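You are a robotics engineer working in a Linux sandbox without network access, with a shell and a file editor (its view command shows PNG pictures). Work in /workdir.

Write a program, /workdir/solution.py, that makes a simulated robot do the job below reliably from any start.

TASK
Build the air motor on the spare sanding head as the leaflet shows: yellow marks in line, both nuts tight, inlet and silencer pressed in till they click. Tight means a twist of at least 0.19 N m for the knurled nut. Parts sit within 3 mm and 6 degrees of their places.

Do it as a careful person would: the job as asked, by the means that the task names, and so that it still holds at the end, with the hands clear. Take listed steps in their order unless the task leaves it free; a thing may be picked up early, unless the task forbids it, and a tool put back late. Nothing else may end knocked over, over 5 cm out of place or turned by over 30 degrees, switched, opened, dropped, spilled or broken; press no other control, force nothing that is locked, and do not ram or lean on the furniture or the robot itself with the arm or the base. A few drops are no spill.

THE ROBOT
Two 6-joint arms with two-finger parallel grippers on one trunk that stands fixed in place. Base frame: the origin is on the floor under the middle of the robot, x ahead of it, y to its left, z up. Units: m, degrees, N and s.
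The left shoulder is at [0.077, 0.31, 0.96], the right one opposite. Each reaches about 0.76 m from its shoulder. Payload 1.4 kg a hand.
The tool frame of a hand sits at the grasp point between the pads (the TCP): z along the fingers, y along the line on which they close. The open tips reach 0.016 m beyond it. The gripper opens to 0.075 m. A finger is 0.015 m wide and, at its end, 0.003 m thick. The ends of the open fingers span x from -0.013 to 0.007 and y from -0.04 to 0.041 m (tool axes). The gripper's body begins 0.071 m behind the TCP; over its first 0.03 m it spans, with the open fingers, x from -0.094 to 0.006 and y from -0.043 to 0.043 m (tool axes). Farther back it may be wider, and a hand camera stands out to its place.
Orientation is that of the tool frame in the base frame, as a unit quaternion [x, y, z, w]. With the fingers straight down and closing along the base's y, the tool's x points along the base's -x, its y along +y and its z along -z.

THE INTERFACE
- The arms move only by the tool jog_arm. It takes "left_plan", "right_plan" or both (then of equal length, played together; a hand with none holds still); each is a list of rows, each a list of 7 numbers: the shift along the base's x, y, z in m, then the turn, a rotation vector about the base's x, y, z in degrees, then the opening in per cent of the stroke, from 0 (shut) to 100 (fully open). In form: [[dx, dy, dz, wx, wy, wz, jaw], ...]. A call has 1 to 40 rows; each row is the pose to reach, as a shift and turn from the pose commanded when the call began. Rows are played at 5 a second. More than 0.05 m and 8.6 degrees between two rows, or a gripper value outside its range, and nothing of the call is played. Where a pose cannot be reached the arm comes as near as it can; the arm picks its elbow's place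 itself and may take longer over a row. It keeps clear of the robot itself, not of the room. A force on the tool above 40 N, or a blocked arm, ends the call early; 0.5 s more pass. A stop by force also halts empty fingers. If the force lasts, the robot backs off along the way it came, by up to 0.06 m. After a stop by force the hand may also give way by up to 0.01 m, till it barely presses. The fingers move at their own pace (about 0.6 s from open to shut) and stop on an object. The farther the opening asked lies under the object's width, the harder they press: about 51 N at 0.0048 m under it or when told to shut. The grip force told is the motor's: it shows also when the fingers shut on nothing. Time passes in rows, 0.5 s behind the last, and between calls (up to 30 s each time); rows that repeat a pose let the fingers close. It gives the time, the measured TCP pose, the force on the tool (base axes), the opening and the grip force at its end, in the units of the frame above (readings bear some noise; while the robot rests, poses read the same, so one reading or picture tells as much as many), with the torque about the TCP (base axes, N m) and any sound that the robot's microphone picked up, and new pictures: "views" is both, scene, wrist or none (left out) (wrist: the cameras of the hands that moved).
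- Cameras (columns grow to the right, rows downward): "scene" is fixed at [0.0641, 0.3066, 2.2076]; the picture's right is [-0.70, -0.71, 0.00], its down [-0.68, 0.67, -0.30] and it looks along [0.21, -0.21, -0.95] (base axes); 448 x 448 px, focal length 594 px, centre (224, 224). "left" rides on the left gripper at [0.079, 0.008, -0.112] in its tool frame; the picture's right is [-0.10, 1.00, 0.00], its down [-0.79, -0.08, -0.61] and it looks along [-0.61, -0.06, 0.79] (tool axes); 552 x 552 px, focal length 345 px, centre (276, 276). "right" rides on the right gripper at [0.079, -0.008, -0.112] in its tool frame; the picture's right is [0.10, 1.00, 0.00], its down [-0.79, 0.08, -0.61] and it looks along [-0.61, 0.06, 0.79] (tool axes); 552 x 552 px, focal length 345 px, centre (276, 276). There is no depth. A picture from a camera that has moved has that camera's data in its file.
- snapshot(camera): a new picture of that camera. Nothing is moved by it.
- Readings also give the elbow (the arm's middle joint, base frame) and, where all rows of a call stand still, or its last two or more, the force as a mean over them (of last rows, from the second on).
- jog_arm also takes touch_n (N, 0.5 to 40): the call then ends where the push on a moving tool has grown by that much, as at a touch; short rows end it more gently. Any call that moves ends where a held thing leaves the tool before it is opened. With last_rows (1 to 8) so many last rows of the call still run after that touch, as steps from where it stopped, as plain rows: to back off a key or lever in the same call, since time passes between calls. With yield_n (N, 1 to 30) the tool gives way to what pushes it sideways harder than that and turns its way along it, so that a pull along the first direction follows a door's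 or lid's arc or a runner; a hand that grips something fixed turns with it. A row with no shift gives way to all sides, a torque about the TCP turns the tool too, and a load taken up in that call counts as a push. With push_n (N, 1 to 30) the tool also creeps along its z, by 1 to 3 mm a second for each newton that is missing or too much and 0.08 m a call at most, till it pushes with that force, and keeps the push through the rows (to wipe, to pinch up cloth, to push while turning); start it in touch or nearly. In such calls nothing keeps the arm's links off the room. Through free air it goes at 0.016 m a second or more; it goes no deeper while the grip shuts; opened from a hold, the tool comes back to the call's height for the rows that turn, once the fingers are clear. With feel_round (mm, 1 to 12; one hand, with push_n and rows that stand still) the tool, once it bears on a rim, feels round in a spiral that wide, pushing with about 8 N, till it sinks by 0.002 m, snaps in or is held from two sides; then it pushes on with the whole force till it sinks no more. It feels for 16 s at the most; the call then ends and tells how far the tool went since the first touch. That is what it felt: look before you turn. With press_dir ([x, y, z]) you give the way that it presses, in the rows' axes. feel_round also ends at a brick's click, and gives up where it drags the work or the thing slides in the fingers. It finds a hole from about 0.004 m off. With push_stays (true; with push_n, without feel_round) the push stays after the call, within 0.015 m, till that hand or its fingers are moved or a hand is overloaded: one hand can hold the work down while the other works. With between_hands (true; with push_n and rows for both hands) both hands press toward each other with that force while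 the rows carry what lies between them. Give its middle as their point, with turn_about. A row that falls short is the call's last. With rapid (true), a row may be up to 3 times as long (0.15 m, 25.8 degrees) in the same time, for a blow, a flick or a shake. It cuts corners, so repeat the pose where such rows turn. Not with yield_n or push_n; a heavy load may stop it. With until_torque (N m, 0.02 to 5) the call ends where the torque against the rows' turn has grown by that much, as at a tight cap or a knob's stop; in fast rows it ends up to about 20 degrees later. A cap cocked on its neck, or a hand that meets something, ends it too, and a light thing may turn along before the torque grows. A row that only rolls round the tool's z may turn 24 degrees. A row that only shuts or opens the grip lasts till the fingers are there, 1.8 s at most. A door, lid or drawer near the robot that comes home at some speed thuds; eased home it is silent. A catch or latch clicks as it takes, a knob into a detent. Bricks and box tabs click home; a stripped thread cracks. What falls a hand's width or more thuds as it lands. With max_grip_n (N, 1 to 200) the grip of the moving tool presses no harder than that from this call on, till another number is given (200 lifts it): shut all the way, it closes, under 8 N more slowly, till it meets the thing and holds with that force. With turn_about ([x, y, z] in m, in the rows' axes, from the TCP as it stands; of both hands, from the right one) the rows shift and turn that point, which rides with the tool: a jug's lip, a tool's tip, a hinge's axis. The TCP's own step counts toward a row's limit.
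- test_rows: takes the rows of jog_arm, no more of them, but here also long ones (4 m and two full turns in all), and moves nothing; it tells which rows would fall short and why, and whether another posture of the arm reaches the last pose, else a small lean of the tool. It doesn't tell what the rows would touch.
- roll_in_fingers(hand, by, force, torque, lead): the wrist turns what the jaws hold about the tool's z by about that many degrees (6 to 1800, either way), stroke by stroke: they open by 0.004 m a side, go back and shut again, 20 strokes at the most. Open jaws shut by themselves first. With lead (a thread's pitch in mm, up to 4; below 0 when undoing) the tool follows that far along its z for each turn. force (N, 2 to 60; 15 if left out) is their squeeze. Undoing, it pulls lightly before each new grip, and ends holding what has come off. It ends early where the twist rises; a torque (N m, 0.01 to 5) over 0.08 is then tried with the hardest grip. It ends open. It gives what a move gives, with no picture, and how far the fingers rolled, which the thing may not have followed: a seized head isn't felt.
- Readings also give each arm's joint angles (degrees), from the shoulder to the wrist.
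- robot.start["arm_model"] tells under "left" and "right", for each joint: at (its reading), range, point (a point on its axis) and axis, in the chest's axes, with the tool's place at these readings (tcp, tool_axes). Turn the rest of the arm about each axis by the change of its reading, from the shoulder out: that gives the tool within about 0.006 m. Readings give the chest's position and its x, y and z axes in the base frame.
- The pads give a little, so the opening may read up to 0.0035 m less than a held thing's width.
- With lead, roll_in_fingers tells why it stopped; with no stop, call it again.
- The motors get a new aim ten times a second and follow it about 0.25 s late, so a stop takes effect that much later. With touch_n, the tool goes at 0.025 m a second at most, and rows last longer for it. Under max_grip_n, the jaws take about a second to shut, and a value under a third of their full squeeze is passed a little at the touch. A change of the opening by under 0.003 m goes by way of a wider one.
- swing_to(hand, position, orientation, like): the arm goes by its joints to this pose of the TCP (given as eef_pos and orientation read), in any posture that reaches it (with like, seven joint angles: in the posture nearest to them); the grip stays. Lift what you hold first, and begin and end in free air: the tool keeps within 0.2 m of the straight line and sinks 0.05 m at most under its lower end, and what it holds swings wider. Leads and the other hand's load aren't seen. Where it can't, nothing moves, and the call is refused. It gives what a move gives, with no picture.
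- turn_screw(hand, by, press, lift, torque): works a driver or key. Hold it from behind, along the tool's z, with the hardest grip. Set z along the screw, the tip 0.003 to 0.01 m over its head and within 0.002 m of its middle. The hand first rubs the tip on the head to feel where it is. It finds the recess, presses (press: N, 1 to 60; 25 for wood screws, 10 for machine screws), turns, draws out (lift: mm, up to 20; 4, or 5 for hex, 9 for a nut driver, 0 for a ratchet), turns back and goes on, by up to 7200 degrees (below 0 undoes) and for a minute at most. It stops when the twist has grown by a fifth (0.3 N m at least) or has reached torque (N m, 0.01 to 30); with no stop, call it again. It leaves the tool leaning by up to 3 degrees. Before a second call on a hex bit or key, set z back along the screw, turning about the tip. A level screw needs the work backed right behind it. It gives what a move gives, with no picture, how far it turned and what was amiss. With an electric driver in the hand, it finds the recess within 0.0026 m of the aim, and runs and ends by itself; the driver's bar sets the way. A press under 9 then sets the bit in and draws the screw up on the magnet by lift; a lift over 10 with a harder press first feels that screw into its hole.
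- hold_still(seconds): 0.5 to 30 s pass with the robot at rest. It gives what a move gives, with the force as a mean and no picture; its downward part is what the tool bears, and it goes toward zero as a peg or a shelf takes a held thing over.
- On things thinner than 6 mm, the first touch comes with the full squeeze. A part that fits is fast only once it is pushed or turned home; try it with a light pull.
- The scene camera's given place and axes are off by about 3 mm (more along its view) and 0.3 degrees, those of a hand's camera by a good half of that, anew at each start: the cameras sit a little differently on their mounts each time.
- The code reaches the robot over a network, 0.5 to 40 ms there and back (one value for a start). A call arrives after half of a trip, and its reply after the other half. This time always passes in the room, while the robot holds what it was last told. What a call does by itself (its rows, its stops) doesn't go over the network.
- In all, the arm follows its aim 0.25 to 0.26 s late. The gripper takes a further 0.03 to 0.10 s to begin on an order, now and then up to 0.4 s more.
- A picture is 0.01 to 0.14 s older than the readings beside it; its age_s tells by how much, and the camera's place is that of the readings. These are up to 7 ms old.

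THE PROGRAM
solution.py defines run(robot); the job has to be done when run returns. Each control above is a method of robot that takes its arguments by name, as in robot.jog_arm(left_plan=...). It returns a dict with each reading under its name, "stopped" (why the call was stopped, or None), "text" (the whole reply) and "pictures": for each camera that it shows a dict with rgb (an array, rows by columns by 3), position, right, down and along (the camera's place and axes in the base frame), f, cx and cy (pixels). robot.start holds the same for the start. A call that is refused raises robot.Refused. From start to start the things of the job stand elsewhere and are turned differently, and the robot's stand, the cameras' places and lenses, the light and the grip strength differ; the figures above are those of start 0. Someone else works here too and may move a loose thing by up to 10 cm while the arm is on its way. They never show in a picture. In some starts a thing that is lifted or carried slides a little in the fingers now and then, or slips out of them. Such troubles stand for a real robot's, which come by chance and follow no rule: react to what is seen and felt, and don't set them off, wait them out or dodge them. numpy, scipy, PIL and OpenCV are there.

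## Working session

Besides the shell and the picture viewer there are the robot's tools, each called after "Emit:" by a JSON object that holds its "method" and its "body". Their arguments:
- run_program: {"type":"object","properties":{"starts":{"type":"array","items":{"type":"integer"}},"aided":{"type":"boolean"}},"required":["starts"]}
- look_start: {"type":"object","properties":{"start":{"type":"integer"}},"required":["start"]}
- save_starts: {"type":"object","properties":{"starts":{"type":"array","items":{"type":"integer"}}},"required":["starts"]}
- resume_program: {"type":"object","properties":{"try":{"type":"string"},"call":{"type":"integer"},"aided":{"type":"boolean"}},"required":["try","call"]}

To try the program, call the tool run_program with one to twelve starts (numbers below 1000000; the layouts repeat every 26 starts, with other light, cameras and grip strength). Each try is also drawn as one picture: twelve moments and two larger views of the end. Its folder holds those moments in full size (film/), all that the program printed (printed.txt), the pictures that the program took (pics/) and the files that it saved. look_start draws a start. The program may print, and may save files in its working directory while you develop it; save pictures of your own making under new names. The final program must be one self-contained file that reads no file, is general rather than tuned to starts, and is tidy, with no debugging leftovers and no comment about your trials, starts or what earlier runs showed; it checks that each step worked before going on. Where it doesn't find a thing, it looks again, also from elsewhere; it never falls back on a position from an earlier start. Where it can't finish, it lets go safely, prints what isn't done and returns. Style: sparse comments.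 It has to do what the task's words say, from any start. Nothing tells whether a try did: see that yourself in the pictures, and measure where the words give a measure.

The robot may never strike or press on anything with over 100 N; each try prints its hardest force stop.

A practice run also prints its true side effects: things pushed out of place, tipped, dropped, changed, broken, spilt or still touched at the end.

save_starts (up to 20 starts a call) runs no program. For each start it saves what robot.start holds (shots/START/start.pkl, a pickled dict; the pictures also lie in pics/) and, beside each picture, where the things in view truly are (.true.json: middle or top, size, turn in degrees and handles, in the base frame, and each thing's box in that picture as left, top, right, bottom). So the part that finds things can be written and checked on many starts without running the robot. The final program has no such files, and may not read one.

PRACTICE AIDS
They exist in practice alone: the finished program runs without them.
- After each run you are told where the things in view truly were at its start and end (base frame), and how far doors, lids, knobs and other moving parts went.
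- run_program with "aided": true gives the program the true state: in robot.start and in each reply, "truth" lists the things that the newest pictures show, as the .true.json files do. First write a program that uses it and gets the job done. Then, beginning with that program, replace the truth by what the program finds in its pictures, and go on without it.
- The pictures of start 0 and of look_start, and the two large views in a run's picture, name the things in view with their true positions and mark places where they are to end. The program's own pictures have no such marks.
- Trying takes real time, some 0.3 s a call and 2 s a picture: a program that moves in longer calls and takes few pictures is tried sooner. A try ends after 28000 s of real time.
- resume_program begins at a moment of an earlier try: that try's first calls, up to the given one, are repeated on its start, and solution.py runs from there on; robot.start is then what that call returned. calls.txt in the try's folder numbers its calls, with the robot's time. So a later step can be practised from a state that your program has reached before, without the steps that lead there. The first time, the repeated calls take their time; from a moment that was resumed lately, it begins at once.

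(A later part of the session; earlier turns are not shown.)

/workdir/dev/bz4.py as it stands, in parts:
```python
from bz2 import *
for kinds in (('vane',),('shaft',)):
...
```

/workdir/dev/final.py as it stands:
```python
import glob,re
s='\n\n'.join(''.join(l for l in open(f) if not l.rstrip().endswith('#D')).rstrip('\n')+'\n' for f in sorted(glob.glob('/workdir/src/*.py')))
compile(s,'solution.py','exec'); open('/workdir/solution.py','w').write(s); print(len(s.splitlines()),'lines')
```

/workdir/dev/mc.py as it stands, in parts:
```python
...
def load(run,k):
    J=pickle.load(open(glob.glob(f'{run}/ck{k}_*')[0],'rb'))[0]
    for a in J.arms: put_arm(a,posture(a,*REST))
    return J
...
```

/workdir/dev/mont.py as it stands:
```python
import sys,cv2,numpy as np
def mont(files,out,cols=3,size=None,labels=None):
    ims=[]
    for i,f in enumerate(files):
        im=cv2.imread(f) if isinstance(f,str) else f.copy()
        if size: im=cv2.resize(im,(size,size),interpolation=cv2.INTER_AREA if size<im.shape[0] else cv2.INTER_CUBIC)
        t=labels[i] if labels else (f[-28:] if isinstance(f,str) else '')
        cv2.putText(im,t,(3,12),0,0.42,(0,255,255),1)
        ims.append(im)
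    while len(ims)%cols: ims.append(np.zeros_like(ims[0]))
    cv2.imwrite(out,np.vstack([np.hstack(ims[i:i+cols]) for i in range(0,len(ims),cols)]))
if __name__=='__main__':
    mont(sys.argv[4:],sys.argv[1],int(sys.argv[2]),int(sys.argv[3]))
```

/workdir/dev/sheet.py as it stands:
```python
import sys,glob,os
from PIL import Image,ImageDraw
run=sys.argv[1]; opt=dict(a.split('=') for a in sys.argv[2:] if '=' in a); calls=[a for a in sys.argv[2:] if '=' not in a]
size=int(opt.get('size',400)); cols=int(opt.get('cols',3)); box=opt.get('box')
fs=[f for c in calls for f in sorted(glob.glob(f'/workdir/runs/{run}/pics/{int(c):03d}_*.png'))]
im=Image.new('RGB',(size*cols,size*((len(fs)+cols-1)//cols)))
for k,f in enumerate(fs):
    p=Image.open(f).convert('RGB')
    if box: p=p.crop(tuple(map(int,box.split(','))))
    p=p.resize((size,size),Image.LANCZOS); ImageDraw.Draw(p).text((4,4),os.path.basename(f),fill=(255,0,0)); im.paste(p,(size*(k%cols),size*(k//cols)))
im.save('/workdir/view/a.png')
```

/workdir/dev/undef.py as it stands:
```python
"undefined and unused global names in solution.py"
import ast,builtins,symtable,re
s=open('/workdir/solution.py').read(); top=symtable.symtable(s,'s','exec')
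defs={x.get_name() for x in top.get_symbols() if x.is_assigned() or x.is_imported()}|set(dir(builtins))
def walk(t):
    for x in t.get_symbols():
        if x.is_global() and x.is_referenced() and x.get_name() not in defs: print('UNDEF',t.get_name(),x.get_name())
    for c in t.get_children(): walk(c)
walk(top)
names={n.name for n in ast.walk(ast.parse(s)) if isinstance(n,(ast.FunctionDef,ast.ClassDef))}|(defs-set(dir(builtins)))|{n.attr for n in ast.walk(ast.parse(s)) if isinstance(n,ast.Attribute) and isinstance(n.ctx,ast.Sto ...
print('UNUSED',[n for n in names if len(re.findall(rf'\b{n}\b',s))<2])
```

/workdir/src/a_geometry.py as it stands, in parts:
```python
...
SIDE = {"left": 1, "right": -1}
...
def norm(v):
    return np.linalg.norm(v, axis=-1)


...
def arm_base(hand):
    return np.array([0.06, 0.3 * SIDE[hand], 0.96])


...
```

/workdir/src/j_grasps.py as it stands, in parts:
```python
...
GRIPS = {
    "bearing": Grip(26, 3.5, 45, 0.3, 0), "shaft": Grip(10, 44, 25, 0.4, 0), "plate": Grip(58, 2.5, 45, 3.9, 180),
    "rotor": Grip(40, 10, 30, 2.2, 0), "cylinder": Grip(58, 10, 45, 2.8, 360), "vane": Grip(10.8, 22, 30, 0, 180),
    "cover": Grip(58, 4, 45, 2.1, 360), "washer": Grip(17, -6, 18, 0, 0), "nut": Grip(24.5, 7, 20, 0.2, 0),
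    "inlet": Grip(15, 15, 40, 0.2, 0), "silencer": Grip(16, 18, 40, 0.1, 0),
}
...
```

Emit:
{"method": "resume_program", "body": {"try": "051_start185", "call": 153, "aided": true}}

```text
start 185: the program ran to its end; ended at 255 s after 9 calls; force stops 0; side effects: none; picture: runs/052_start185/film.png
truly, at the start (base frame, m): ball bearing middle [0.498, 0.162, 0.744], turned 65.0 degrees; ball bearing middle [0.556, -0.207, 0.744], turned -94.0 degrees; motor shaft middle [0.664, 0.241, 0.781], turned -82.0 degrees; end plate middle [0.405, 0.126, 0.745], turned -114.0 degrees; end plate middle [0.473, -0.215, 0.745], turned -91.0 degrees; rotor middle [0.573, 0.377, 0.755], turned -25.0 degrees; motor cylinder middle [0.593, 0.135, 0.755], turned 180.0 degrees; vane middle [0.554, 0.275, 0.761], turned -82.0 degrees; vane middle [0.68, 0.293, 0.761], turned -82.0 degrees; motor cover middle [0.348, -0.068, 0.754], turned -82.0 degrees; washer middle [0.507, -0.315, 0.757], turned -109.0 degrees; washer middle [0.492, -0.357, 0.757], turned -109.0 degrees; knurled nut middle [0.406, -0.387, 0.749], turned 95.0 degrees; knurled nut middle [0.38, -0.177, 0.749], turned -142.0 degrees; air inlet middle [0.356, -0.356, 0.762], turned -98.0 degrees; silencer middle [0.571, -0.485, 0.764], turned -113.0 degrees
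truly, at the end (base frame, m): ball bearing middle [0.498, 0.162, 0.744], turned 65.0 degrees; ball bearing middle [0.54, -0.052, 0.806], turned -132.0 degrees; motor shaft middle [0.664, 0.241, 0.781], turned -82.0 degrees; end plate middle [0.405, 0.126, 0.745], turned -114.0 degrees; end plate middle [0.473, -0.215, 0.745], turned -91.0 degrees; rotor middle [0.573, 0.377, 0.755], turned -25.0 degrees; motor cylinder middle [0.593, 0.135, 0.755], turned 180.0 degrees; vane middle [0.554, 0.275, 0.761], turned -82.0 degrees; vane middle [0.585, 0.279, 0.761], turned -82.0 degrees; vane middle [0.617, 0.284, 0.761], turned -82.0 degrees; vane middle [0.649, 0.288, 0.761], turned -82.0 degrees; vane middle [0.68, 0.293, 0.761], turned -82.0 degrees; motor cover middle [0.348, -0.068, 0.754], turned -82.0 degrees; washer middle [0.507, -0.315, 0.757], turned -109.0 degrees; washer middle [0.492, -0.357, 0.757], turned -109.0 degrees; knurled nut middle [0.406, -0.387, 0.749], turned 95.0 degrees
```

```bash
cd /workdir/dev; ./lg 052_start185 0 400 1 | cut -c1-150 | grep -v "pick miss"; python3 - <<'E'
from lib import *
D={}
for d in glob.glob('/workdir/runs/0[34]*/truth.pkl'):
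    with open(d,'rb') as f:
        try:
            for _ in range(40):
                n,t=pickle.load(f)
                for x in t:
                    if x[0] in GRIPS and n<66: D[int(d.split('start')[1].split('/')[0])%26,x[0],round(x[1][0],2)]=min(norm((np.array(x[1])-arm_base(h))[:2]) for h in SIDE)
        except EOFError: pass
print(len({k[0] for k in D}),[(k,round(float(v),3)) for k,v in sorted(D.items(),key=lambda i:-i[1])[:8]])
E
```

```text
68 STEP 0 0 0
70 inspect [-3. 3.1 8.3 35.4 9.9 60.3] .79 188
70 PRESS bearing right 1.36 8.3
77 inspect [.1 -.3 .2 -.6 .2 59.5] .91 184
26 [((14, 'cylinder', 0.8), 0.743), ((22, 'cylinder', 0.8), 0.742), ((25, 'nut', 0.79), 0.737), ((21, 'plate', 0.74), 0.686), ((23, 'rotor', 0.74), 0.685), ((4, 'nut', 0.74), 0.683), ((9, 'vane', 0.72), 0.661), ((17, 'rotor', 0.72), 0.659)]
```

```bash
cd /workdir/dev; python3 final.py; python3 undef.py; cp ../solution.py final_053.py.txt
```

```text
2702 lines
UNUSED ['run']
```

Emit:
{"method": "run_program", "body": {"starts": [194,195,196,197,198,199,200,201,202,203,204,205]}}

```text
start 194: the program ran to its end; ended at 1660 s after 864 calls; force stops 0; side effects: none; picture: runs/053_start194/film.png
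truly, at the start (base frame, m): ball bearing middle [0.292, 0.223, 0.744], turned 38.0 degrees; ball bearing middle [0.231, -0.137, 0.744], turned 124.0 degrees; motor shaft middle [0.469, 0.212, 0.781], turned -97.0 degrees; end plate middle [0.387, 0.114, 0.745], turned 159.0 degrees; end plate middle [0.36, -0.581, 0.745], turned -174.0 degrees; rotor middle [0.527, -0.092, 0.755], turned 170.0 degrees; motor cylinder middle [0.223, 0.053, 0.755], turned 127.0 degrees; vane middle [0.371, 0.273, 0.761], turned -97.0 degrees; vane middle [0.403, 0.269, 0.761], turned -97.0 degrees; vane middle [0.435, 0.265, 0.761], turned -97.0 degrees; vane middle [0.467, 0.262, 0.761], turned -97.0 degrees; vane middle [0.499, 0.258, 0.761], turned -97.0 degrees; motor cover middle [0.377, -0.263, 0.754], turned 54.0 degrees; washer middle [0.272, -0.439, 0.757], turned -91.0 degrees; washer middle [0.271, -0.483, 0.757], turned -91.0 degrees; knurled nut middle [0.537, -0.23, 0.749], turned 94.0 degrees
truly, at the end (base frame, m): end plate middle [0.39, -0.102, 0.855], turned -90.0 degrees; end plate middle [0.39, -0.102, 0.815], turned -90.0 degrees; motor cylinder middle [0.39, -0.102, 0.835], turned -90.0 degrees; motor cover middle [0.39, -0.102, 0.873], turned -90.0 degrees; washer middle [0.39, -0.138, 0.877], turned -160.0 degrees; washer middle [0.39, -0.066, 0.877], turned -156.0 degrees; knurled nut middle [0.39, -0.138, 0.886], turned 23.0 degrees; knurled nut middle [0.39, -0.066, 0.886], turned -106.0 degrees; air inlet middle [0.374, -0.102, 0.899], turned -29.0 degrees; silencer middle [0.407, -0.102, 0.901], turned 112.0 degrees; vane block middle [0.432, 0.243, 0.754], turned -97.0 degrees; parts board middle [0.34, -0.463, 0.75], turned -91.0 degrees
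the bearing is not where it was; trying again
the plate slipped out of the fingers; trying again
The motor is built.

start 195: the program ran to its end; ended at 3136 s after 1753 calls; force stops 0; side effects: am nut0 on the floor; picture: runs/053_start195/film.png
truly, at the start (base frame, m): ball bearing middle [0.387, 0.177, 0.744], turned 68.0 degrees; ball bearing middle [0.29, -0.044, 0.744], turned 87.0 degrees; motor shaft middle [0.573, 0.298, 0.781], turned -110.0 degrees; end plate middle [0.288, -0.135, 0.745], turned -13.0 degrees; end plate middle [0.299, -0.266, 0.745], turned -125.0 degrees; rotor middle [0.492, 0.203, 0.755], turned -8.0 degrees; motor cylinder middle [0.328, 0.379, 0.755], turned -4.0 degrees; vane middle [0.492, 0.38, 0.761], turned -110.0 degrees; vane middle [0.522, 0.369, 0.761], turned -110.0 degrees; vane middle [0.553, 0.358, 0.761], turned -110.0 degrees; vane middle [0.583, 0.347, 0.761], turned -110.0 degrees; vane middle [0.613, 0.336, 0.761], turned -110.0 degrees; motor cover middle [0.505, -0.198, 0.754], turned 87.0 degrees; washer middle [0.407, -0.315, 0.757], turned -90.0 degrees; washer middle [0.407, -0.359, 0.757], turned -90.0 degrees; knurled nut middle [0.435, -0.482, 0.749], turned 16.0 degrees
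truly, at the end (base frame, m): end plate middle [0.44, -0.001, 0.855], turned 91.0 degrees; end plate middle [0.44, -0.002, 0.815], turned -90.0 degrees; motor cylinder middle [0.44, -0.001, 0.835], turned -90.0 degrees; motor cover middle [0.44, -0.001, 0.873], turned -91.0 degrees; washer middle [0.44, -0.037, 0.877], turned -50.0 degrees; washer middle [0.44, 0.034, 0.877], turned -55.0 degrees; knurled nut middle [0.44, 0.034, 0.886], turned 77.0 degrees; air inlet middle [0.474, -0.397, 0.762], turned -95.0 degrees; silencer middle [0.285, -0.358, 0.748], turned -9.0 degrees; parts board middle [0.476, -0.337, 0.75], turned -90.0 degrees; vane block middle [0.544, 0.336, 0.754], turned -110.0 degrees
the plate slipped out of the fingers; trying again
the nut slipped out of the fingers; trying again
the nut slipped out of the fingers; trying again
no nut is to be seen; trying again
no nut is to be seen; trying again
no nut is to be seen; trying again
no nut is to be seen; trying again
no nut is to be seen; trying again
no nut is to be seen; trying again
no nut is to be seen; trying again
Stopped: no nut is to be seen. Not done: right nut, tightening the right nut, inlet, silencer.

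start 196: the program ran to its end; ended at 2043 s after 1080 calls; force stops 0; side effects: none; picture: runs/053_start196/film.png
truly, at the start (base frame, m): ball bearing middle [0.367, 0.139, 0.744], turned -101.0 degrees; ball bearing middle [0.384, -0.119, 0.744], turned -120.0 degrees; end plate middle [0.406, 0.239, 0.745], turned 94.0 degrees; end plate middle [0.412, -0.198, 0.745], turned 1.0 degrees; rotor middle [0.367, 0.35, 0.755], turned 28.0 degrees; motor cylinder middle [0.802, 0.337, 0.755], turned 90.0 degrees; vane middle [0.665, 0.299, 0.761], turned -91.0 degrees; motor cover middle [0.556, -0.148, 0.754], turned 175.0 degrees; washer middle [0.549, -0.241, 0.757], turned -92.0 degrees; washer middle [0.547, -0.285, 0.757], turned -92.0 degrees; knurled nut middle [0.389, -0.115, 0.757], turned 90.0 degrees; knurled nut middle [0.47, -0.113, 0.749], turned 108.0 degrees; air inlet middle [0.473, -0.357, 0.762], turned -112.0 degrees; silencer middle [0.595, -0.383, 0.764], turned -83.0 degrees
truly, at the end (base frame, m): end plate middle [0.54, 0.049, 0.815], turned 90.0 degrees; end plate middle [0.54, 0.049, 0.855], turned -90.0 degrees; motor cylinder middle [0.539, 0.048, 0.835], turned -90.0 degrees; motor cover middle [0.54, 0.048, 0.873], turned -89.0 degrees; washer middle [0.539, 0.084, 0.877], turned -57.0 degrees; knurled nut middle [0.54, 0.012, 0.886], turned -47.0 degrees; knurled nut middle [0.54, 0.084, 0.886], turned 118.0 degrees; air inlet middle [0.523, 0.048, 0.899], turned -126.0 degrees; silencer middle [0.556, 0.049, 0.901], turned 12.0 degrees; vane block middle [0.598, 0.277, 0.754], turned -91.0 degrees; parts board middle [0.616, -0.266, 0.75], turned -92.0 degrees
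the vane is not in its slot; trying again
The motor is built.

start 197: the program ran to its end; ended at 1507 s after 799 calls; force stops 0; side effects: none; picture: runs/053_start197/film.png
truly, at the start (base frame, m): ball bearing middle [0.44, 0.323, 0.744], turned -78.0 degrees; ball bearing middle [0.389, -0.302, 0.744], turned -44.0 degrees; motor shaft middle [0.627, 0.251, 0.781], turned -100.0 degrees; end plate middle [0.529, 0.135, 0.745], turned -86.0 degrees; end plate middle [0.506, -0.254, 0.745], turned -163.0 degrees; rotor middle [0.289, 0.087, 0.755], turned -82.0 degrees; motor cylinder middle [0.392, 0.231, 0.755], turned 106.0 degrees; vane middle [0.532, 0.317, 0.761], turned -100.0 degrees; vane middle [0.564, 0.311, 0.761], turned -100.0 degrees; vane middle [0.595, 0.306, 0.761], turned -100.0 degrees; vane middle [0.627, 0.301, 0.761], turned -100.0 degrees; vane middle [0.658, 0.295, 0.761], turned -100.0 degrees; motor cover middle [0.332, -0.1, 0.754], turned -41.0 degrees; washer middle [0.464, -0.339, 0.757], turned -94.0 degrees; washer middle [0.461, -0.383, 0.757], turned -94.0 degrees; knurled nut middle [0.375, -0.23, 0.749], turned -125.0 degrees
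truly, at the end (base frame, m): end plate middle [0.49, -0.052, 0.855], turned 90.0 degrees; end plate middle [0.49, -0.052, 0.815], turned -90.0 degrees; motor cylinder middle [0.49, -0.052, 0.835], turned -90.0 degrees; motor cover middle [0.49, -0.052, 0.873], turned -90.0 degrees; washer middle [0.49, -0.016, 0.877], turned -69.0 degrees; knurled nut middle [0.49, -0.088, 0.886], turned -71.0 degrees; knurled nut middle [0.49, -0.016, 0.886], turned 154.0 degrees; air inlet middle [0.474, -0.052, 0.899], turned 6.0 degrees; silencer middle [0.507, -0.052, 0.901], turned 92.0 degrees; parts board middle [0.53, -0.366, 0.75], turned -94.0 degrees; vane block middle [0.591, 0.284, 0.754], turned -99.0 degrees
The motor is built.

start 198: the program ran to its end; ended at 1686 s after 911 calls; force stops 0; side effects: none; picture: runs/053_start198/film.png
truly, at the start (base frame, m): ball bearing middle [0.307, -0.058, 0.744], turned -10.0 degrees; ball bearing middle [0.349, -0.408, 0.744], turned -39.0 degrees; motor shaft middle [0.625, 0.279, 0.781], turned -90.0 degrees; end plate middle [0.315, 0.035, 0.745], turned 8.0 degrees; end plate middle [0.352, -0.289, 0.745], turned 16.0 degrees; rotor middle [0.617, 0.151, 0.755], turned 171.0 degrees; motor cylinder middle [0.524, 0.163, 0.755], turned 68.0 degrees; vane middle [0.521, 0.328, 0.761], turned -90.0 degrees; vane middle [0.553, 0.328, 0.761], turned -90.0 degrees; vane middle [0.585, 0.328, 0.761], turned -90.0 degrees; vane middle [0.617, 0.328, 0.761], turned -90.0 degrees; vane middle [0.649, 0.328, 0.761], turned -90.0 degrees; motor cover middle [0.492, -0.224, 0.754], turned -1.0 degrees; washer middle [0.47, -0.382, 0.757], turned -86.0 degrees; washer middle [0.473, -0.426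, 0.757], turned -86.0 degrees; knurled nut middle [0.306, -0.187, 0.749], turned 112.0 degrees
truly, at the end (base frame, m): end plate middle [0.49, -0.052, 0.855], turned -90.0 degrees; end plate middle [0.49, -0.051, 0.815], turned 90.0 degrees; motor cylinder middle [0.49, -0.052, 0.835], turned -90.0 degrees; motor cover middle [0.49, -0.052, 0.873], turned -90.0 degrees; washer middle [0.49, -0.016, 0.877], turned -51.0 degrees; knurled nut middle [0.49, -0.088, 0.886], turned 46.0 degrees; knurled nut middle [0.49, -0.016, 0.886], turned 32.0 degrees; air inlet middle [0.473, -0.052, 0.899], turned 146.0 degrees; silencer middle [0.506, -0.052, 0.911], turned 70.0 degrees; parts board middle [0.539, -0.399, 0.75], turned -86.0 degrees; vane block middle [0.583, 0.306, 0.754], turned -90.0 degrees
the plate slipped out of the fingers; trying again
The motor is built.

start 199: the program ran to its end; ended at 1456 s after 746 calls; force stops 0; side effects: none; picture: runs/053_start199/film.png
truly, at the start (base frame, m): ball bearing middle [0.258, 0.015, 0.744], turned 173.0 degrees; ball bearing middle [0.297, -0.35, 0.744], turned -152.0 degrees; motor shaft middle [0.528, 0.298, 0.781], turned -93.0 degrees; end plate middle [0.33, 0.415, 0.745], turned 48.0 degrees; end plate middle [0.336, -0.492, 0.745], turned 46.0 degrees; rotor middle [0.717, 0.245, 0.755], turned 162.0 degrees; motor cylinder middle [0.512, 0.161, 0.755], turned 19.0 degrees; vane middle [0.426, 0.352, 0.761], turned -93.0 degrees; vane middle [0.458, 0.351, 0.761], turned -93.0 degrees; vane middle [0.49, 0.349, 0.761], turned -93.0 degrees; vane middle [0.522, 0.347, 0.761], turned -93.0 degrees; vane middle [0.554, 0.346, 0.761], turned -93.0 degrees; motor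 cover middle [0.675, -0.427, 0.754], turned 164.0 degrees; washer middle [0.407, -0.315, 0.757], turned -90.0 degrees; washer middle [0.407, -0.359, 0.757], turned -90.0 degrees; knurled nut middle [0.253, -0.114, 0.749], turned -177.0 degrees
truly, at the end (base frame, m): end plate middle [0.44, -0.002, 0.855], turned -90.0 degrees; end plate middle [0.44, -0.002, 0.815], turned 90.0 degrees; motor cylinder middle [0.44, -0.002, 0.835], turned -90.0 degrees; motor cover middle [0.44, -0.002, 0.873], turned -90.0 degrees; washer middle [0.44, -0.038, 0.877], turned -51.0 degrees; washer middle [0.44, 0.035, 0.877], turned -55.0 degrees; knurled nut middle [0.44, 0.034, 0.886], turned -130.0 degrees; knurled nut middle [0.44, -0.038, 0.886], turned -128.0 degrees; air inlet middle [0.423, -0.001, 0.899], turned 169.0 degrees; silencer middle [0.456, -0.002, 0.901], turned 180.0 degrees; vane block middle [0.488, 0.327, 0.754], turned -92.0 degrees; parts board middle [0.475, -0.337, 0.75], turned -90.0 degrees
The motor is built.

start 200: the program ran to its end; ended at 2030 s after 1030 calls; force stops 0; side effects: none; picture: runs/053_start200/film.png
truly, at the start (base frame, m): ball bearing middle [0.261, 0.226, 0.744], turned -163.0 degrees; ball bearing middle [0.197, -0.364, 0.744], turned 179.0 degrees; motor shaft middle [0.513, 0.286, 0.781], turned -114.0 degrees; end plate middle [0.232, -0.008, 0.745], turned 58.0 degrees; end plate middle [0.248, -0.198, 0.745], turned -83.0 degrees; rotor middle [0.312, 0.098, 0.755], turned -175.0 degrees; motor cylinder middle [0.418, 0.139, 0.755], turned -79.0 degrees; vane middle [0.438, 0.373, 0.761], turned -114.0 degrees; vane middle [0.467, 0.36, 0.761], turned -114.0 degrees; vane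 middle [0.496, 0.347, 0.761], turned -114.0 degrees; vane middle [0.526, 0.334, 0.761], turned -114.0 degrees; vane middle [0.555, 0.321, 0.761], turned -114.0 degrees; motor cover middle [0.485, -0.246, 0.754], turned 95.0 degrees; washer middle [0.269, -0.377, 0.757], turned -77.0 degrees; knurled nut middle [0.486, -0.38, 0.749], turned 160.0 degrees; knurled nut middle [0.34, -0.213, 0.749], turned 66.0 degrees
truly, at the end (base frame, m): end plate middle [0.39, -0.052, 0.855], turned 90.0 degrees; end plate middle [0.39, -0.052, 0.815], turned 90.0 degrees; motor cylinder middle [0.39, -0.051, 0.835], turned -90.0 degrees; motor cover middle [0.39, -0.052, 0.873], turned -90.0 degrees; washer middle [0.39, -0.088, 0.877], turned -92.0 degrees; washer middle [0.39, -0.016, 0.877], turned 66.0 degrees; knurled nut middle [0.39, -0.088, 0.886], turned -151.0 degrees; knurled nut middle [0.39, -0.016, 0.886], turned 146.0 degrees; air inlet middle [0.373, -0.052, 0.899], turned 98.0 degrees; silencer middle [0.406, -0.052, 0.901], turned 75.0 degrees; parts board middle [0.339, -0.384, 0.75], turned -77.0 degrees; vane block middle [0.486, 0.326, 0.754], turned -113.0 degrees
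the bearing slipped out of the fingers; trying again
the plate slipped out of the fingers; trying again
the washer slipped out of the fingers; trying again
The motor is built.

start 201: the program ran to its end; ended at 1469 s after 775 calls; force stops 0; side effects: none; picture: runs/053_start201/film.png
truly, at the start (base frame, m): ball bearing middle [0.28, 0.054, 0.744], turned 28.0 degrees; ball bearing middle [0.313, -0.105, 0.744], turned 102.0 degrees; motor shaft middle [0.555, 0.36, 0.781], turned -94.0 degrees; end plate middle [0.345, 0.224, 0.745], turned 43.0 degrees; end plate middle [0.379, -0.139, 0.745], turned -86.0 degrees; rotor middle [0.429, 0.494, 0.755], turned -82.0 degrees; motor cylinder middle [0.35, 0.426, 0.755], turned 179.0 degrees; vane middle [0.455, 0.417, 0.761], turned -94.0 degrees; vane middle [0.487, 0.414, 0.761], turned -94.0 degrees; vane middle [0.519, 0.412, 0.761], turned -94.0 degrees; vane middle [0.551, 0.409, 0.761], turned -94.0 degrees; vane middle [0.583, 0.407, 0.761], turned -94.0 degrees; motor cover middle [0.495, -0.151, 0.754], turned 25.0 degrees; washer middle [0.307, -0.305, 0.757], turned -86.0 degrees; washer middle [0.311, -0.349, 0.757], turned -86.0 degrees; knurled nut middle [0.261, -0.118, 0.749], turned 43.0 degrees
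truly, at the end (base frame, m): end plate middle [0.44, 0.048, 0.815], turned -90.0 degrees; end plate middle [0.44, 0.048, 0.855], turned -90.0 degrees; motor cylinder middle [0.44, 0.048, 0.835], turned -90.0 degrees; motor cover middle [0.44, 0.048, 0.873], turned -90.0 degrees; washer middle [0.439, 0.084, 0.877], turned -161.0 degrees; knurled nut middle [0.44, 0.084, 0.886], turned 88.0 degrees; knurled nut middle [0.44, 0.012, 0.886], turned -164.0 degrees; air inlet middle [0.423, 0.048, 0.899], turned -136.0 degrees; silencer middle [0.456, 0.048, 0.901], turned -57.0 degrees; parts board middle [0.377, -0.322, 0.75], turned -86.0 degrees; vane block middle [0.516, 0.39, 0.754], turned -94.0 degrees
The motor is built.

start 202: the program ran to its end; ended at 1638 s after 851 calls; force stops 0; side effects: none; picture: runs/053_start202/film.png
truly, at the start (base frame, m): ball bearing middle [0.297, -0.103, 0.744], turned 64.0 degrees; ball bearing middle [0.299, -0.011, 0.744], turned 40.0 degrees; motor shaft middle [0.568, 0.246, 0.781], turned -86.0 degrees; end plate middle [0.308, 0.243, 0.745], turned -12.0 degrees; end plate middle [0.292, -0.404, 0.745], turned 18.0 degrees; rotor middle [0.331, 0.097, 0.755], turned 108.0 degrees; motor cylinder middle [0.468, 0.108, 0.755], turned -158.0 degrees; vane middle [0.461, 0.287, 0.761], turned -86.0 degrees; vane middle [0.493, 0.29, 0.761], turned -86.0 degrees; vane middle [0.525, 0.292, 0.761], turned -86.0 degrees; vane middle [0.557, 0.295, 0.761], turned -86.0 degrees; vane middle [0.589, 0.297, 0.761], turned -86.0 degrees; motor cover middle [0.509, -0.303, 0.754], turned -90.0 degrees; washer middle [0.447, -0.402, 0.757], turned -94.0 degrees; washer middle [0.444, -0.446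, 0.757], turned -94.0 degrees; knurled nut middle [0.275, -0.292, 0.749], turned 141.0 degrees
truly, at the end (base frame, m): end plate middle [0.44, -0.102, 0.855], turned -90.0 degrees; end plate middle [0.44, -0.102, 0.815], turned -90.0 degrees; motor cylinder middle [0.44, -0.102, 0.835], turned -90.0 degrees; motor cover middle [0.44, -0.102, 0.873], turned -90.0 degrees; washer middle [0.44, -0.138, 0.877], turned -72.0 degrees; washer middle [0.44, -0.066, 0.877], turned -58.0 degrees; knurled nut middle [0.44, -0.138, 0.886], turned -57.0 degrees; knurled nut middle [0.44, -0.066, 0.886], turned 62.0 degrees; air inlet middle [0.424, -0.102, 0.899], turned -40.0 degrees; silencer middle [0.457, -0.102, 0.901], turned -96.0 degrees; vane block middle [0.525, 0.27, 0.754], turned -85.0 degrees; parts board middle [0.513, -0.429, 0.75], turned -94.0 degrees
the cylinder is not where it was; trying again
the cylinder slipped out of the fingers; trying again
The motor is built.

start 203: the program ran to its end; ended at 2078 s after 1080 calls; force stops 0; side effects: none; picture: runs/053_start203/film.png
truly, at the start (base frame, m): ball bearing middle [0.306, -0.127, 0.744], turned -98.0 degrees; ball bearing middle [0.514, -0.233, 0.744], turned 149.0 degrees; motor shaft middle [0.605, 0.229, 0.781], turned -82.0 degrees; end plate middle [0.742, 0.222, 0.745], turned -78.0 degrees; end plate middle [0.36, -0.294, 0.745], turned -129.0 degrees; rotor middle [0.369, 0.247, 0.755], turned 56.0 degrees; motor cylinder middle [0.426, 0.104, 0.755], turned -92.0 degrees; vane middle [0.495, 0.263, 0.761], turned -82.0 degrees; vane middle [0.527, 0.267, 0.761], turned -82.0 degrees; vane middle [0.558, 0.272, 0.761], turned -82.0 degrees; vane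 middle [0.59, 0.276, 0.761], turned -82.0 degrees; vane middle [0.622, 0.281, 0.761], turned -82.0 degrees; motor cover middle [0.607, -0.254, 0.754], turned 133.0 degrees; washer middle [0.537, -0.36, 0.757], turned -101.0 degrees; washer middle [0.529, -0.403, 0.757], turned -101.0 degrees; knurled nut middle [0.412, -0.436, 0.749], turned -102.0 degrees
truly, at the end (base frame, m): end plate middle [0.49, -0.102, 0.855], turned 90.0 degrees; end plate middle [0.49, -0.102, 0.815], turned -90.0 degrees; motor cylinder middle [0.49, -0.102, 0.835], turned -90.0 degrees; motor cover middle [0.49, -0.102, 0.873], turned -90.0 degrees; washer middle [0.49, -0.066, 0.877], turned -61.0 degrees; knurled nut middle [0.49, -0.138, 0.886], turned -141.0 degrees; knurled nut middle [0.49, -0.066, 0.886], turned -156.0 degrees; air inlet middle [0.473, -0.102, 0.899], turned 147.0 degrees; silencer middle [0.506, -0.102, 0.901], turned -113.0 degrees; vane block middle [0.554, 0.254, 0.754], turned -80.0 degrees; parts board middle [0.6, -0.395, 0.75], turned -101.0 degrees
the plate is not where it was; trying again
The motor is built.

start 204: the program ran to its end; ended at 2126 s after 1117 calls; force stops 0; side effects: none; picture: runs/053_start204/film.png
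truly, at the start (base frame, m): ball bearing middle [0.515, 0.232, 0.744], turned 114.0 degrees; ball bearing middle [0.549, -0.147, 0.744], turned 91.0 degrees; motor shaft middle [0.603, 0.33, 0.781], turned -93.0 degrees; end plate middle [0.418, 0.3, 0.745], turned -69.0 degrees; end plate middle [0.451, -0.192, 0.745], turned 25.0 degrees; rotor middle [0.578, 0.171, 0.755], turned -160.0 degrees; motor cylinder middle [0.799, 0.366, 0.755], turned 37.0 degrees; vane middle [0.501, 0.384, 0.761], turned -93.0 degrees; vane middle [0.533, 0.382, 0.761], turned -93.0 degrees; vane middle [0.565, 0.381, 0.761], turned -93.0 degrees; vane middle [0.597, 0.379, 0.761], turned -93.0 degrees; vane middle [0.629, 0.377, 0.761], turned -93.0 degrees; motor cover middle [0.637, -0.216, 0.754], turned -95.0 degrees; washer middle [0.409, -0.308, 0.757], turned -82.0 degrees; washer middle [0.415, -0.352, 0.757], turned -82.0 degrees; knurled nut middle [0.548, -0.216, 0.749], turned 36.0 degrees
truly, at the end (base frame, m): end plate middle [0.54, -0.002, 0.815], turned -90.0 degrees; end plate middle [0.54, -0.002, 0.855], turned -90.0 degrees; motor cylinder middle [0.54, -0.002, 0.835], turned -90.0 degrees; motor cover middle [0.54, -0.002, 0.873], turned -89.0 degrees; washer middle [0.54, 0.034, 0.877], turned -63.0 degrees; knurled nut middle [0.54, -0.038, 0.886], turned 53.0 degrees; knurled nut middle [0.54, 0.034, 0.886], turned -151.0 degrees; air inlet middle [0.523, -0.002, 0.899], turned -68.0 degrees; silencer middle [0.556, -0.002, 0.901], turned 54.0 degrees; parts board middle [0.48, -0.321, 0.75], turned -82.0 degrees; vane block middle [0.562, 0.358, 0.754], turned -92.0 degrees
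The motor is built.

start 205: the program ran to its end; ended at 1671 s after 862 calls; force stops 0; side effects: none; picture: runs/053_start205/film.png
truly, at the start (base frame, m): ball bearing middle [0.509, 0.127, 0.744], turned 64.0 degrees; ball bearing middle [0.411, -0.219, 0.744], turned -56.0 degrees; motor shaft middle [0.521, 0.264, 0.781], turned -85.0 degrees; end plate middle [0.312, 0.345, 0.745], turned -23.0 degrees; end plate middle [0.287, -0.103, 0.745], turned -58.0 degrees; rotor middle [0.741, 0.223, 0.755], turned -115.0 degrees; motor cylinder middle [0.373, 0.132, 0.755], turned -36.0 degrees; vane middle [0.413, 0.304, 0.761], turned -85.0 degrees; vane middle [0.445, 0.307, 0.761], turned -85.0 degrees; vane middle [0.477, 0.309, 0.761], turned -85.0 degrees; vane middle [0.508, 0.312, 0.761], turned -85.0 degrees; vane middle [0.54, 0.315, 0.761], turned -85.0 degrees; motor cover middle [0.259, -0.278, 0.754], turned 2.0 degrees; washer middle [0.46, -0.403, 0.757], turned -92.0 degrees; washer middle [0.459, -0.447, 0.757], turned -92.0 degrees; knurled nut middle [0.383, -0.302, 0.749], turned -73.0 degrees
truly, at the end (base frame, m): end plate middle [0.44, -0.051, 0.855], turned -90.0 degrees; end plate middle [0.44, -0.052, 0.815], turned -90.0 degrees; motor cylinder middle [0.44, -0.052, 0.835], turned -90.0 degrees; motor cover middle [0.44, -0.051, 0.873], turned -90.0 degrees; washer middle [0.44, -0.016, 0.877], turned -48.0 degrees; knurled nut middle [0.44, -0.016, 0.886], turned -130.0 degrees; knurled nut middle [0.44, -0.088, 0.886], turned 102.0 degrees; air inlet middle [0.423, -0.051, 0.899], turned -128.0 degrees; silencer middle [0.456, -0.052, 0.901], turned -108.0 degrees; vane block middle [0.477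, 0.287, 0.754], turned -85.0 degrees; parts board middle [0.528, -0.427, 0.75], turned -92.0 degrees
the bearing is not where it was; trying again
the cylinder slipped out of the fingers; trying again
The motor is built.
```

```bash
cd /workdir; tail -42 runs/053_start198/calls.txt | cut -c1-120 | tr '\n' ';'; echo; ls runs/053_start198/pics | grep png | sort -n | tail -24 | tr '\n' ' '; grep -n "heard" src/*.py; cd dev; python3 sheet.py 053_start198 $(ls ../runs/053_start198/pics | grep png | sort -n | tail -12 | cut -d_ -f1 | uniq) size=380 cols=4
```

```text
870 1622.0 s jog_arm;871 1626.2 s jog_arm;872 1626.2 s snapshot;873 1628.5 s jog_arm;874 1628.5 s snapshot;875 1630.1 s jog_arm;876 1632.0 s jog_arm;877 1634.4 s jog_arm;878 1642.0 s jog_arm;879 1643.9 s jog_arm;880 1643.9 s snapshot;881 1644.0 s snapshot;882 1649.3 s jog_arm;883 1657.4 s jog_arm;884 1657.4 s snapshot;885 1657.5 s snapshot;886 1659.1 s jog_arm;887 1660.2 s jog_arm;888 1660.2 s snapshot;889 1660.3 s snapshot;890 1662.0 s jog_arm;891 1662.0 s snapshot;892 1662.1 s snapshot;893 1664.8 s jog_arm;894 1664.8 s snapshot;895 1664.9 s snapshot;896 1667.0 s jog_arm;897 1667.8 s swing_to;898 1668.5 s swing_to;899 1668.5 s snapshot;900 1668.6 s snapshot;901 1671.6 s jog_arm;902 1672.3 s swing_to;903 1673.0 s swing_to;904 1673.7 s jog_arm;905 1674.9 s jog_arm;906 1676.4 s jog_arm;907 1676.4 s snapshot;908 1676.5 s snapshot;909 1678.0 s jog_arm;910 1681.3 s jog_arm;911 1685.7 s jog_arm;
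900_right.png 907_left.png 908_right.png 910_left.png 911_right.png 917_right.png 919_right.png 927_right.png 930_right.png 932_right.png 938_left.png 939_right.png 943_left.png 944_right.png 947_left.png 948_right.png 950_left.png 951_right.png 953_left.png 954_right.png 958_left.png 959_right.png 966_left.png 967_right.png src/e_arm.py:25:        self.robot, self.hand, self.other, self.heard = robot, hand, None, []
src/e_arm.py:71:        self.heard += [line for line in reply["text"].splitlines() if line.startswith("heard")]
src/m_job.py:429:            return any("snap" in sound or "click" in sound for sound in arm.heard)
src/m_job.py:433:            arm.heard.clear()Traceback (most recent call last):
  File "/workdir/dev/sheet.py", line 2, in <module>
    from PIL import Image,ImageDraw
    import tempfile
    import shutil as _shutil
    import bz2
  File "/workdir/dev/bz2.py", line 1, in <module>
    from lib import *
  File "/workdir/dev/lib.py", line 7, in <module>
    for _f in sorted(glob.glob('/workdir/src/*.py')): exec(compile(open(_f).read(),_f,'exec'))
                                                      ~~~~^^^^^^^^^^^^^^^^^^^^^^^^^^^^^^^^^^^^
  File "/workdir/src/a_geometry.py", line 9, in <module>
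    from scipy.spatial import ConvexHull, cKDTree
    from ._kdtree import *
    from ._ckdtree import cKDTree, cKDTreeNode  # type: ignore[import-not-found]
    ^^^^^^^^^^^^^^^^^^^^^^^^^^^^^^^^^^^^^^^^^^
  File "scipy/spatial/_ckdtree.pyx", line 11, in init scipy.spatial._ckdtree
    from ._base import *
    from ._sputils import (asmatrix, check_reshape_kwargs, check_shape,
                           get_sum_dtype, isdense, isscalarlike, _todata,
                           matrix, validateaxis, getdtype, is_pydata_spmatrix)
    from scipy._lib._util import np_long, np_ulong
    from scipy._lib._array_api import (Array, array_namespace, is_lazy_array,
                                       is_numpy, is_marray, xp_result_device,
                                       xp_size, xp_result_type)
    from scipy._lib.array_api_compat import (
    ...<11 lines>...
    )
    from numpy import *  # noqa: F403  # pyright: ignore[reportWildcardImportFromLibrary]
    ^^^^^^^^^^^^^^^^^^^
    from ._private.utils import *
    import importlib.metadata
    from importlib.abc import MetaPathFinder
    from .resources import abc as _resources_abc
    from ._common import (
    ...<4 lines>...
    )
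    def _temp_path(dir: tempfile.TemporaryDirectory):
                        ^^^^^^^^^^^^^^^^^^^^^^^^^^^
```

View /workdir/view/a.png

```text
The path /workdir/view/a.png does not exist. Please provide a valid path.
```

```bash
cd /workdir/dev; mv bz2.py bzcases.py; rm -f __pycache__/bz2*; sed -i 's/from bz2 import/from bzcases import/' bz*.py; python3 sheet.py 053_start198 938 939 943 944 947 948 953 954 958 959 966 967 size=380 cols=4 box=126,40,426,340; cat ../src/e_arm.py | sed -n '20,299p' | grep -v '#D'
```

```text
class Arm:
    """One arm, driven in true joint angles: its reading errors and its friction are made up for."""

    def __init__(self, robot, hand):
        self.robot, self.hand, self.other, self.heard = robot, hand, None, []
        self.set_errors(np.zeros(len(USUAL_ERRORS)))
        self.sightings, self.seen_mount = [], None
        self.way, self.trim = np.zeros(6), np.zeros(3)
        self.force, self.force_point = np.zeros(3), np.zeros(3)
        self.opening, self.held, self.in_hand, self.berth = FULL_OPENING, None, None, 0.0
        self.note(robot.start)
        self.command = self.reading.copy()

    def set_errors(self, x):
        self.errors, e = x, USUAL_ERRORS + ERROR_SPREAD * x
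        self.offset, self.flex = e[:6], e[6:12]
        stand = shift(*arm_base(self.hand))
        self.base = nudged(stand, np.r_[e[12:15] - HOME_LEVERS @ self.offset, e[15:17], 0]) @ inv(stand)
        self.into_base = inv(self.base)
        self.low = np.maximum(JOINT_LOW, COMMAND_LOW + self.offset + 2 * DEG)
        self.high = np.minimum(JOINT_HIGH, COMMAND_HIGH + self.offset - 2 * DEG)
        self.mount = nudged(CAMERA_MOUNT[self.hand], e[17:])

    def forward(self, q):
        return self.base @ forward(self.hand, q)

    def inverse(self, T):
        return inverse(self.hand, self.into_base @ T)

    def margin(self, q):
        return np.minimum(q - self.low, self.high - q).min()

    def reach(self, T):
        """Joint angles that put the fingertips where T has them; the tool leans if it has to."""
        tip = apply(T, FINGERTIP)
        across = unit(np.cross(UP, tip - arm_base(self.hand)))
        tried = []
        for lean in sorted(np.arange(-45, 30, 1.5), key=abs):
            tried.append(self.inverse(turned_about(T, tip, across * lean * DEG)))
            if self.margin(tried[-1]) > -DEG:
                break
        return np.clip(max(tried, key=self.margin), self.low - DEG, self.high + DEG)

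    def call(self, control, **arguments):
        try:
            reply = control(**arguments)
        except self.robot.Refused as refusal:
            raise Failure(f"the robot refused a move: {refusal}") from refusal
        self.note(reply)
        self.other.note(reply)
        self.heard += [line for line in reply["text"].splitlines() if line.startswith("heard")]

    def note(self, reply):
        """Takes in a reply; the joint readings are sharpened with the finer position reading."""
        self.reply = reply
        side, j = SIDE[self.hand], np.array(reply[self.hand + "_joint angles"]) * DEG
        q = np.array([-side * j[0], j[1], j[3], j[4], side * (j[5] - np.pi / 2), side * j[6]])
        J = jacobian(self.hand, q)[:3]
        miss = np.array(reply[self.hand + "_eef_pos"]) - forward(self.hand, q)[:3, 3]
        self.reading = q + J.T @ np.linalg.solve(J @ J.T + 0.015 * np.eye(3), miss)
        self.width = reply[self.hand + "_width"]

    def error(self, q):
        return self.offset + self.flex * gravity_torque(self.hand, q) - FLEX * self.effort(q)

    def effort(self, q):
        """The joint torques that exert the wanted force."""
        if not self.force.any():
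            return np.zeros(6)
        return self.force @ jacobian(self.hand, q, apply(forward(self.hand, q), self.force_point))[:3]

    def bias(self, q):
        """How far the command must lie from the joints to make up for sag and to exert the wanted force."""
        return self.effort(q) / JOINT_STIFFNESS - SAG * gravity_torque(self.hand, q)

    def band(self, q):
        return FRICTION + LOAD_FRICTION * np.abs(gravity_torque(self.hand, q) - self.effort(q))

    @property
    def strain(self):
        """What the motors pull with beyond that bias, in units of their friction."""
        q = self.reading + self.offset
        return (self.command - self.bias(q) - self.reading) / self.band(q)

    @property
    def motor(self):
        """The readings less the play by which each link trails its motor."""
        return self.reading - JOINT_LAG * np.clip(self.strain, -1, 1)

    @property
    def q(self):
        return self.motor + self.error(self.reading + self.offset)

    @property
    def tool(self):
        return self.forward(self.q)

    def swing(self, q):
        self.command = q - self.error(q)
        T = forward(self.hand, self.command)
        self.call(self.robot.swing_to, hand=self.hand, position=T[:3, 3].tolist(),
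                  orientation=Rotation.from_matrix(T[:3, :3]).as_quat().tolist())

    def pin_command(self):
        """After a stop the commanded pose is not known; this sets it to where the arm is."""
        self.way[:] = 0
        try:
            self.swing(self.reading + self.error(self.reading + self.offset))
        except Failure:
            self.command = self.reading.copy()

    def play(self, commands, openings=None, **options):
        """Plays joint commands as rows. Returns False if the robot stopped on the way."""
        openings = [self.opening] * len(commands) if openings is None else openings
        steps, last, begin = [], self.command, self.reading
        for command, opening in zip(commands, openings):
            command = np.clip(command, COMMAND_LOW, COMMAND_HIGH)
            steps += [(step, opening) for step in self.joint_path(last, command, 0.047, 8.2 * DEG)]
            last = command
        for first in range(0, len(steps), 40):
            part, origin, rows = steps[first:first + 40], forward(self.hand, self.command), []
            for command, opening in part:
                d = gap(forward(self.hand, command), origin)
                rows.append([*d[:3].tolist(), *(d[3:] / DEG).tolist(), float(np.clip(100 * opening / FULL_OPENING, 0, 100))])
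            self.call(self.robot.jog_arm, **{self.hand + "_plan": rows}, **options)
            self.command, self.opening = part[-1]
            if self.reply["stopped"] or "out of reach" in self.reply["text"]:
                slipped = self.held if "left the tool" in (self.reply["stopped"] or "") else None
                crowded = "meet the other arm" in self.reply["text"]
                self.pin_command()
                self.other.pin_command()
                if slipped:
                    self.held = None
                    raise Lost(f"the {slipped.kind} slipped out of the fingers")
                if crowded:
                    self.berth = self.other.berth = min(self.berth + 0.015, 0.03)
                    raise Failure("the arms came too close to each other")
                return False
        if self.reading[2] < STEADY_ELBOW - 6 * DEG and np.abs(self.reading - begin).max() > DEG:
            self.call(self.robot.hold_still, seconds=1.5)
        return True

    def commands_for(self, path):
        """Commands that lead each joint by its friction, so that the arm itself runs along the path."""
        commands, last = [], self.q
        for q in path:
            self.way = np.clip(self.way + (q - last) / (0.12 * DEG), -1, 1)
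            commands.append(self.resting_command(q) + self.way * (self.band(q) + JOINT_LAG))
            last = q
        return commands

    def follow(self, path, ease=False, **options):
        """Runs along the postures. With ease, the motors let off at the end and friction holds the arm."""
        begin, commands = self.q, self.commands_for(path)
        first_way = np.clip((path[0] - begin) / (0.12 * DEG), -1, 1)
        taut = self.reading + self.bias(begin) + 0.8 * first_way * self.band(begin)
        slack = commands[-1] - self.way * (self.band(path[-1]) + JOINT_LAG) * [0.3, 1, 1, 1, 1, 1]
        return self.play([taut] + commands + commands[-1:] + [slack] * ease, **options)

    def go(self, goal, step=0.012, **options):
        return self.follow(self.line_path(self.tool, goal, step), **options)

    def land(self, goal, rise=14 * MM):
        """Comes down on the goal with every joint on the move, which leaves the least to friction.

        What it misses by is allowed for at the next landing.
        """
        aim = shift(*self.trim) @ goal
        tip, q = apply(aim, FINGERTIP), self.reach(aim)
        out = unit((tip - arm_base(self.hand)) * [1, 1, 0])
        twists = [DEG * (2 * (out - UP) + lean * np.cross(UP, out)) for lean in (0, -1.5, 1.5, -3, 3)]
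        high = max((shift(z=14 * MM) @ turned_about(aim, tip, twist) for twist in twists),
                   key=lambda T: min(np.abs(self.reach(T) - q)[1:4].min(), 1.5 * DEG))
        stops = [self.tool] + [shift(z=rise - 14 * MM) @ high] * int(rise > 18 * MM) + [high]
        path = [step for a, b in zip(stops, stops[1:]) for step in self.line_path(a, b, 0.012)]
        self.follow(path + self.line_path(high, aim, 4.9 * MM), ease=True)
        miss = apply(goal, FINGERTIP) - apply(self.tool, FINGERTIP)
        self.trim = np.clip(self.trim + 0.65 * np.clip(miss, -4 * MM, 4 * MM), -6 * MM, 6 * MM)

    def grip(self, opening, squeeze=200):
        self.play([self.command] * 2, [opening] * 2, max_grip_n=squeeze)

    def shake(self):
        """Rocks the joints just beyond their friction, so that a part that binds can find its way."""
        centre = self.command - self.way * (self.band(self.q) + JOINT_LAG) * [1, 0, 1, 1, 1, 1]
        reach = self.band(self.q) * [1.2, 0, 0.9, 1.5, 1.5, 1.5]
        self.play([centre + reach * np.cos(k * np.pi / 3 + np.array([0, 0, 1.6, 1.6, 0, 3])) for k in range(12)] + [centre])
        self.way *= [0, 1, 0, 0, 0, 0]

    def rub(self, goal, radius, push, way=1, roundness=1.0):
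        """Comes down on the goal and circles round it under a light push, so that a part finds its hole.

        With less roundness the circles get narrower along the line on which the fingers close.
        """
        commands, weight = self.commands_for(self.line_path(self.tool, goal, 2 * MM)), self.force
        self.force = weight - push * UP
        radii = radius * np.interp(np.arange(32), (0, 20, 28, 31), (0.3, 1, 0.6, 0))
        spiral = radii * np.exp(0.9j * way * np.arange(32) + 1j * radius / MM)
        across = unit(goal[:3, 1] * [1, 1, 0])
        moves = np.outer(spiral.real, np.cross(across, UP)) + np.outer(roundness * spiral.imag, across)
        commands += self.commands_for([self.reach(shift(*move) @ goal) for move in moves])
        self.way[:] = 0
        self.play(commands[:1] + commands + [self.resting_command(self.reach(goal))])
        self.force = weight

    def resting_command(self, q):
        return q - self.error(q) + self.bias(q)

    def relax(self):
        self.way[:] = 0
        self.play([self.reading + self.bias(self.q)])

    def joint_path(self, start, goal, step=0.04, turn_step=7.5 * DEG):
        count = 1
        while True:
            path = [start + (goal - start) * i / count for i in range(count + 1)]
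            poses = [forward(self.hand, q) for q in path]
            gaps = np.array([gap(a, b) for a, b in zip(poses[1:], poses)])
            excess = max(norm(gaps[:, :3]).max() / step, norm(gaps[:, 3:]).max() / turn_step)
            if excess <= 1:
                return path[1:]
            count = max(count + 1, int(count * excess))

    def line_path(self, start, goal, step):
        d = gap(goal, start)
        count = 1 + int(max(norm(d[:3]) / step, norm(d[3:]) / (6 * DEG)))
        return [self.reach(nudged(start, d * (i + 1) / count)) for i in range(count)]

    def view(self):
        view = View(self.robot.snapshot(camera=self.hand)["pictures"][self.hand], self.tool @ self.mount, self.mount, self.width)
        view.arm, view.motor, view.opening = self, self.motor, self.width
        return view

    def camera_at(self, motor):
        return self.forward(motor + self.error(motor + self.offset)) @ self.mount

    def find_fingers(self, views):
        """Places the camera on the hand by the outline of the open fingers, dark in all the views."""
        view = views[0]
        picture = dict(rgb=np.max([v.rgb for v in views], axis=0), f=view.focal, cx=view.centre[0] + 0.5, cy=view.centre[1] + 0.5)
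        view = View(picture, self.mount, self.mount, FULL_OPENING)
        view.hand = None
        start = search([view], FINGER_OUTLINE, np.eye(4), 4 * MM, 0.4 * MM)[0]
        fit = Fit([view], FINGER_OUTLINE, np.eye(4), spread(2, 2, 0, 0), start=start)
        if fit.support > 0.8:
            self.seen_mount = inv(fit.pose) @ self.mount

    def calibrate(self, head, head_spread):
        """Fits the arm's errors to its sightings of the head. Returns the head's pose."""
        weights = []
        for motor, _, covariance in self.sightings:
            J = jacobian(self.hand, motor, head[:3, 3])
            weights.append(np.linalg.cholesky(np.linalg.inv(2 * covariance + (0.06 * DEG) ** 2 * J @ J.T)).T)

        def misses(x):
            self.set_errors(x[6:])
            place = nudged(head, head_spread @ x[:6])
            rows = [w @ gap(self.camera_at(motor) @ seen, place) for w, (motor, seen, _) in zip(weights, self.sightings)]
            if self.seen_mount is not None:
                rows.append(np.r_[(self.mount @ inv(self.seen_mount))[:3, 3] / (0.15 * MM), 0, 0, 0])
            return np.array(rows)

        x = np.r_[np.zeros(6), self.errors]
        for tolerance in (100, 20, 6, 6):
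            r = misses(x)
            trust = 1 / np.sqrt(1 + (norm(r)[:, None] / tolerance) ** 2)
            J = np.array([((misses(x + 1e-4 * e) - r) * trust).ravel() / 1e-4 for e in np.eye(len(x))])
            x = x - np.linalg.solve(J @ J.T + np.eye(len(x)), J @ (r * trust).ravel() + x)
        self.set_errors(x[6:])
        return nudged(head, head_spread @ x[:6])

    def twist(self, point):
        """The torque on the tool about the upright line through the point."""
        force, torque = (np.array(self.reply[self.hand + name]) for name in ("_force", "_ft_torque"))
        return (torque + np.cross(self.tool[:3, 3] - point, force))[2]
```

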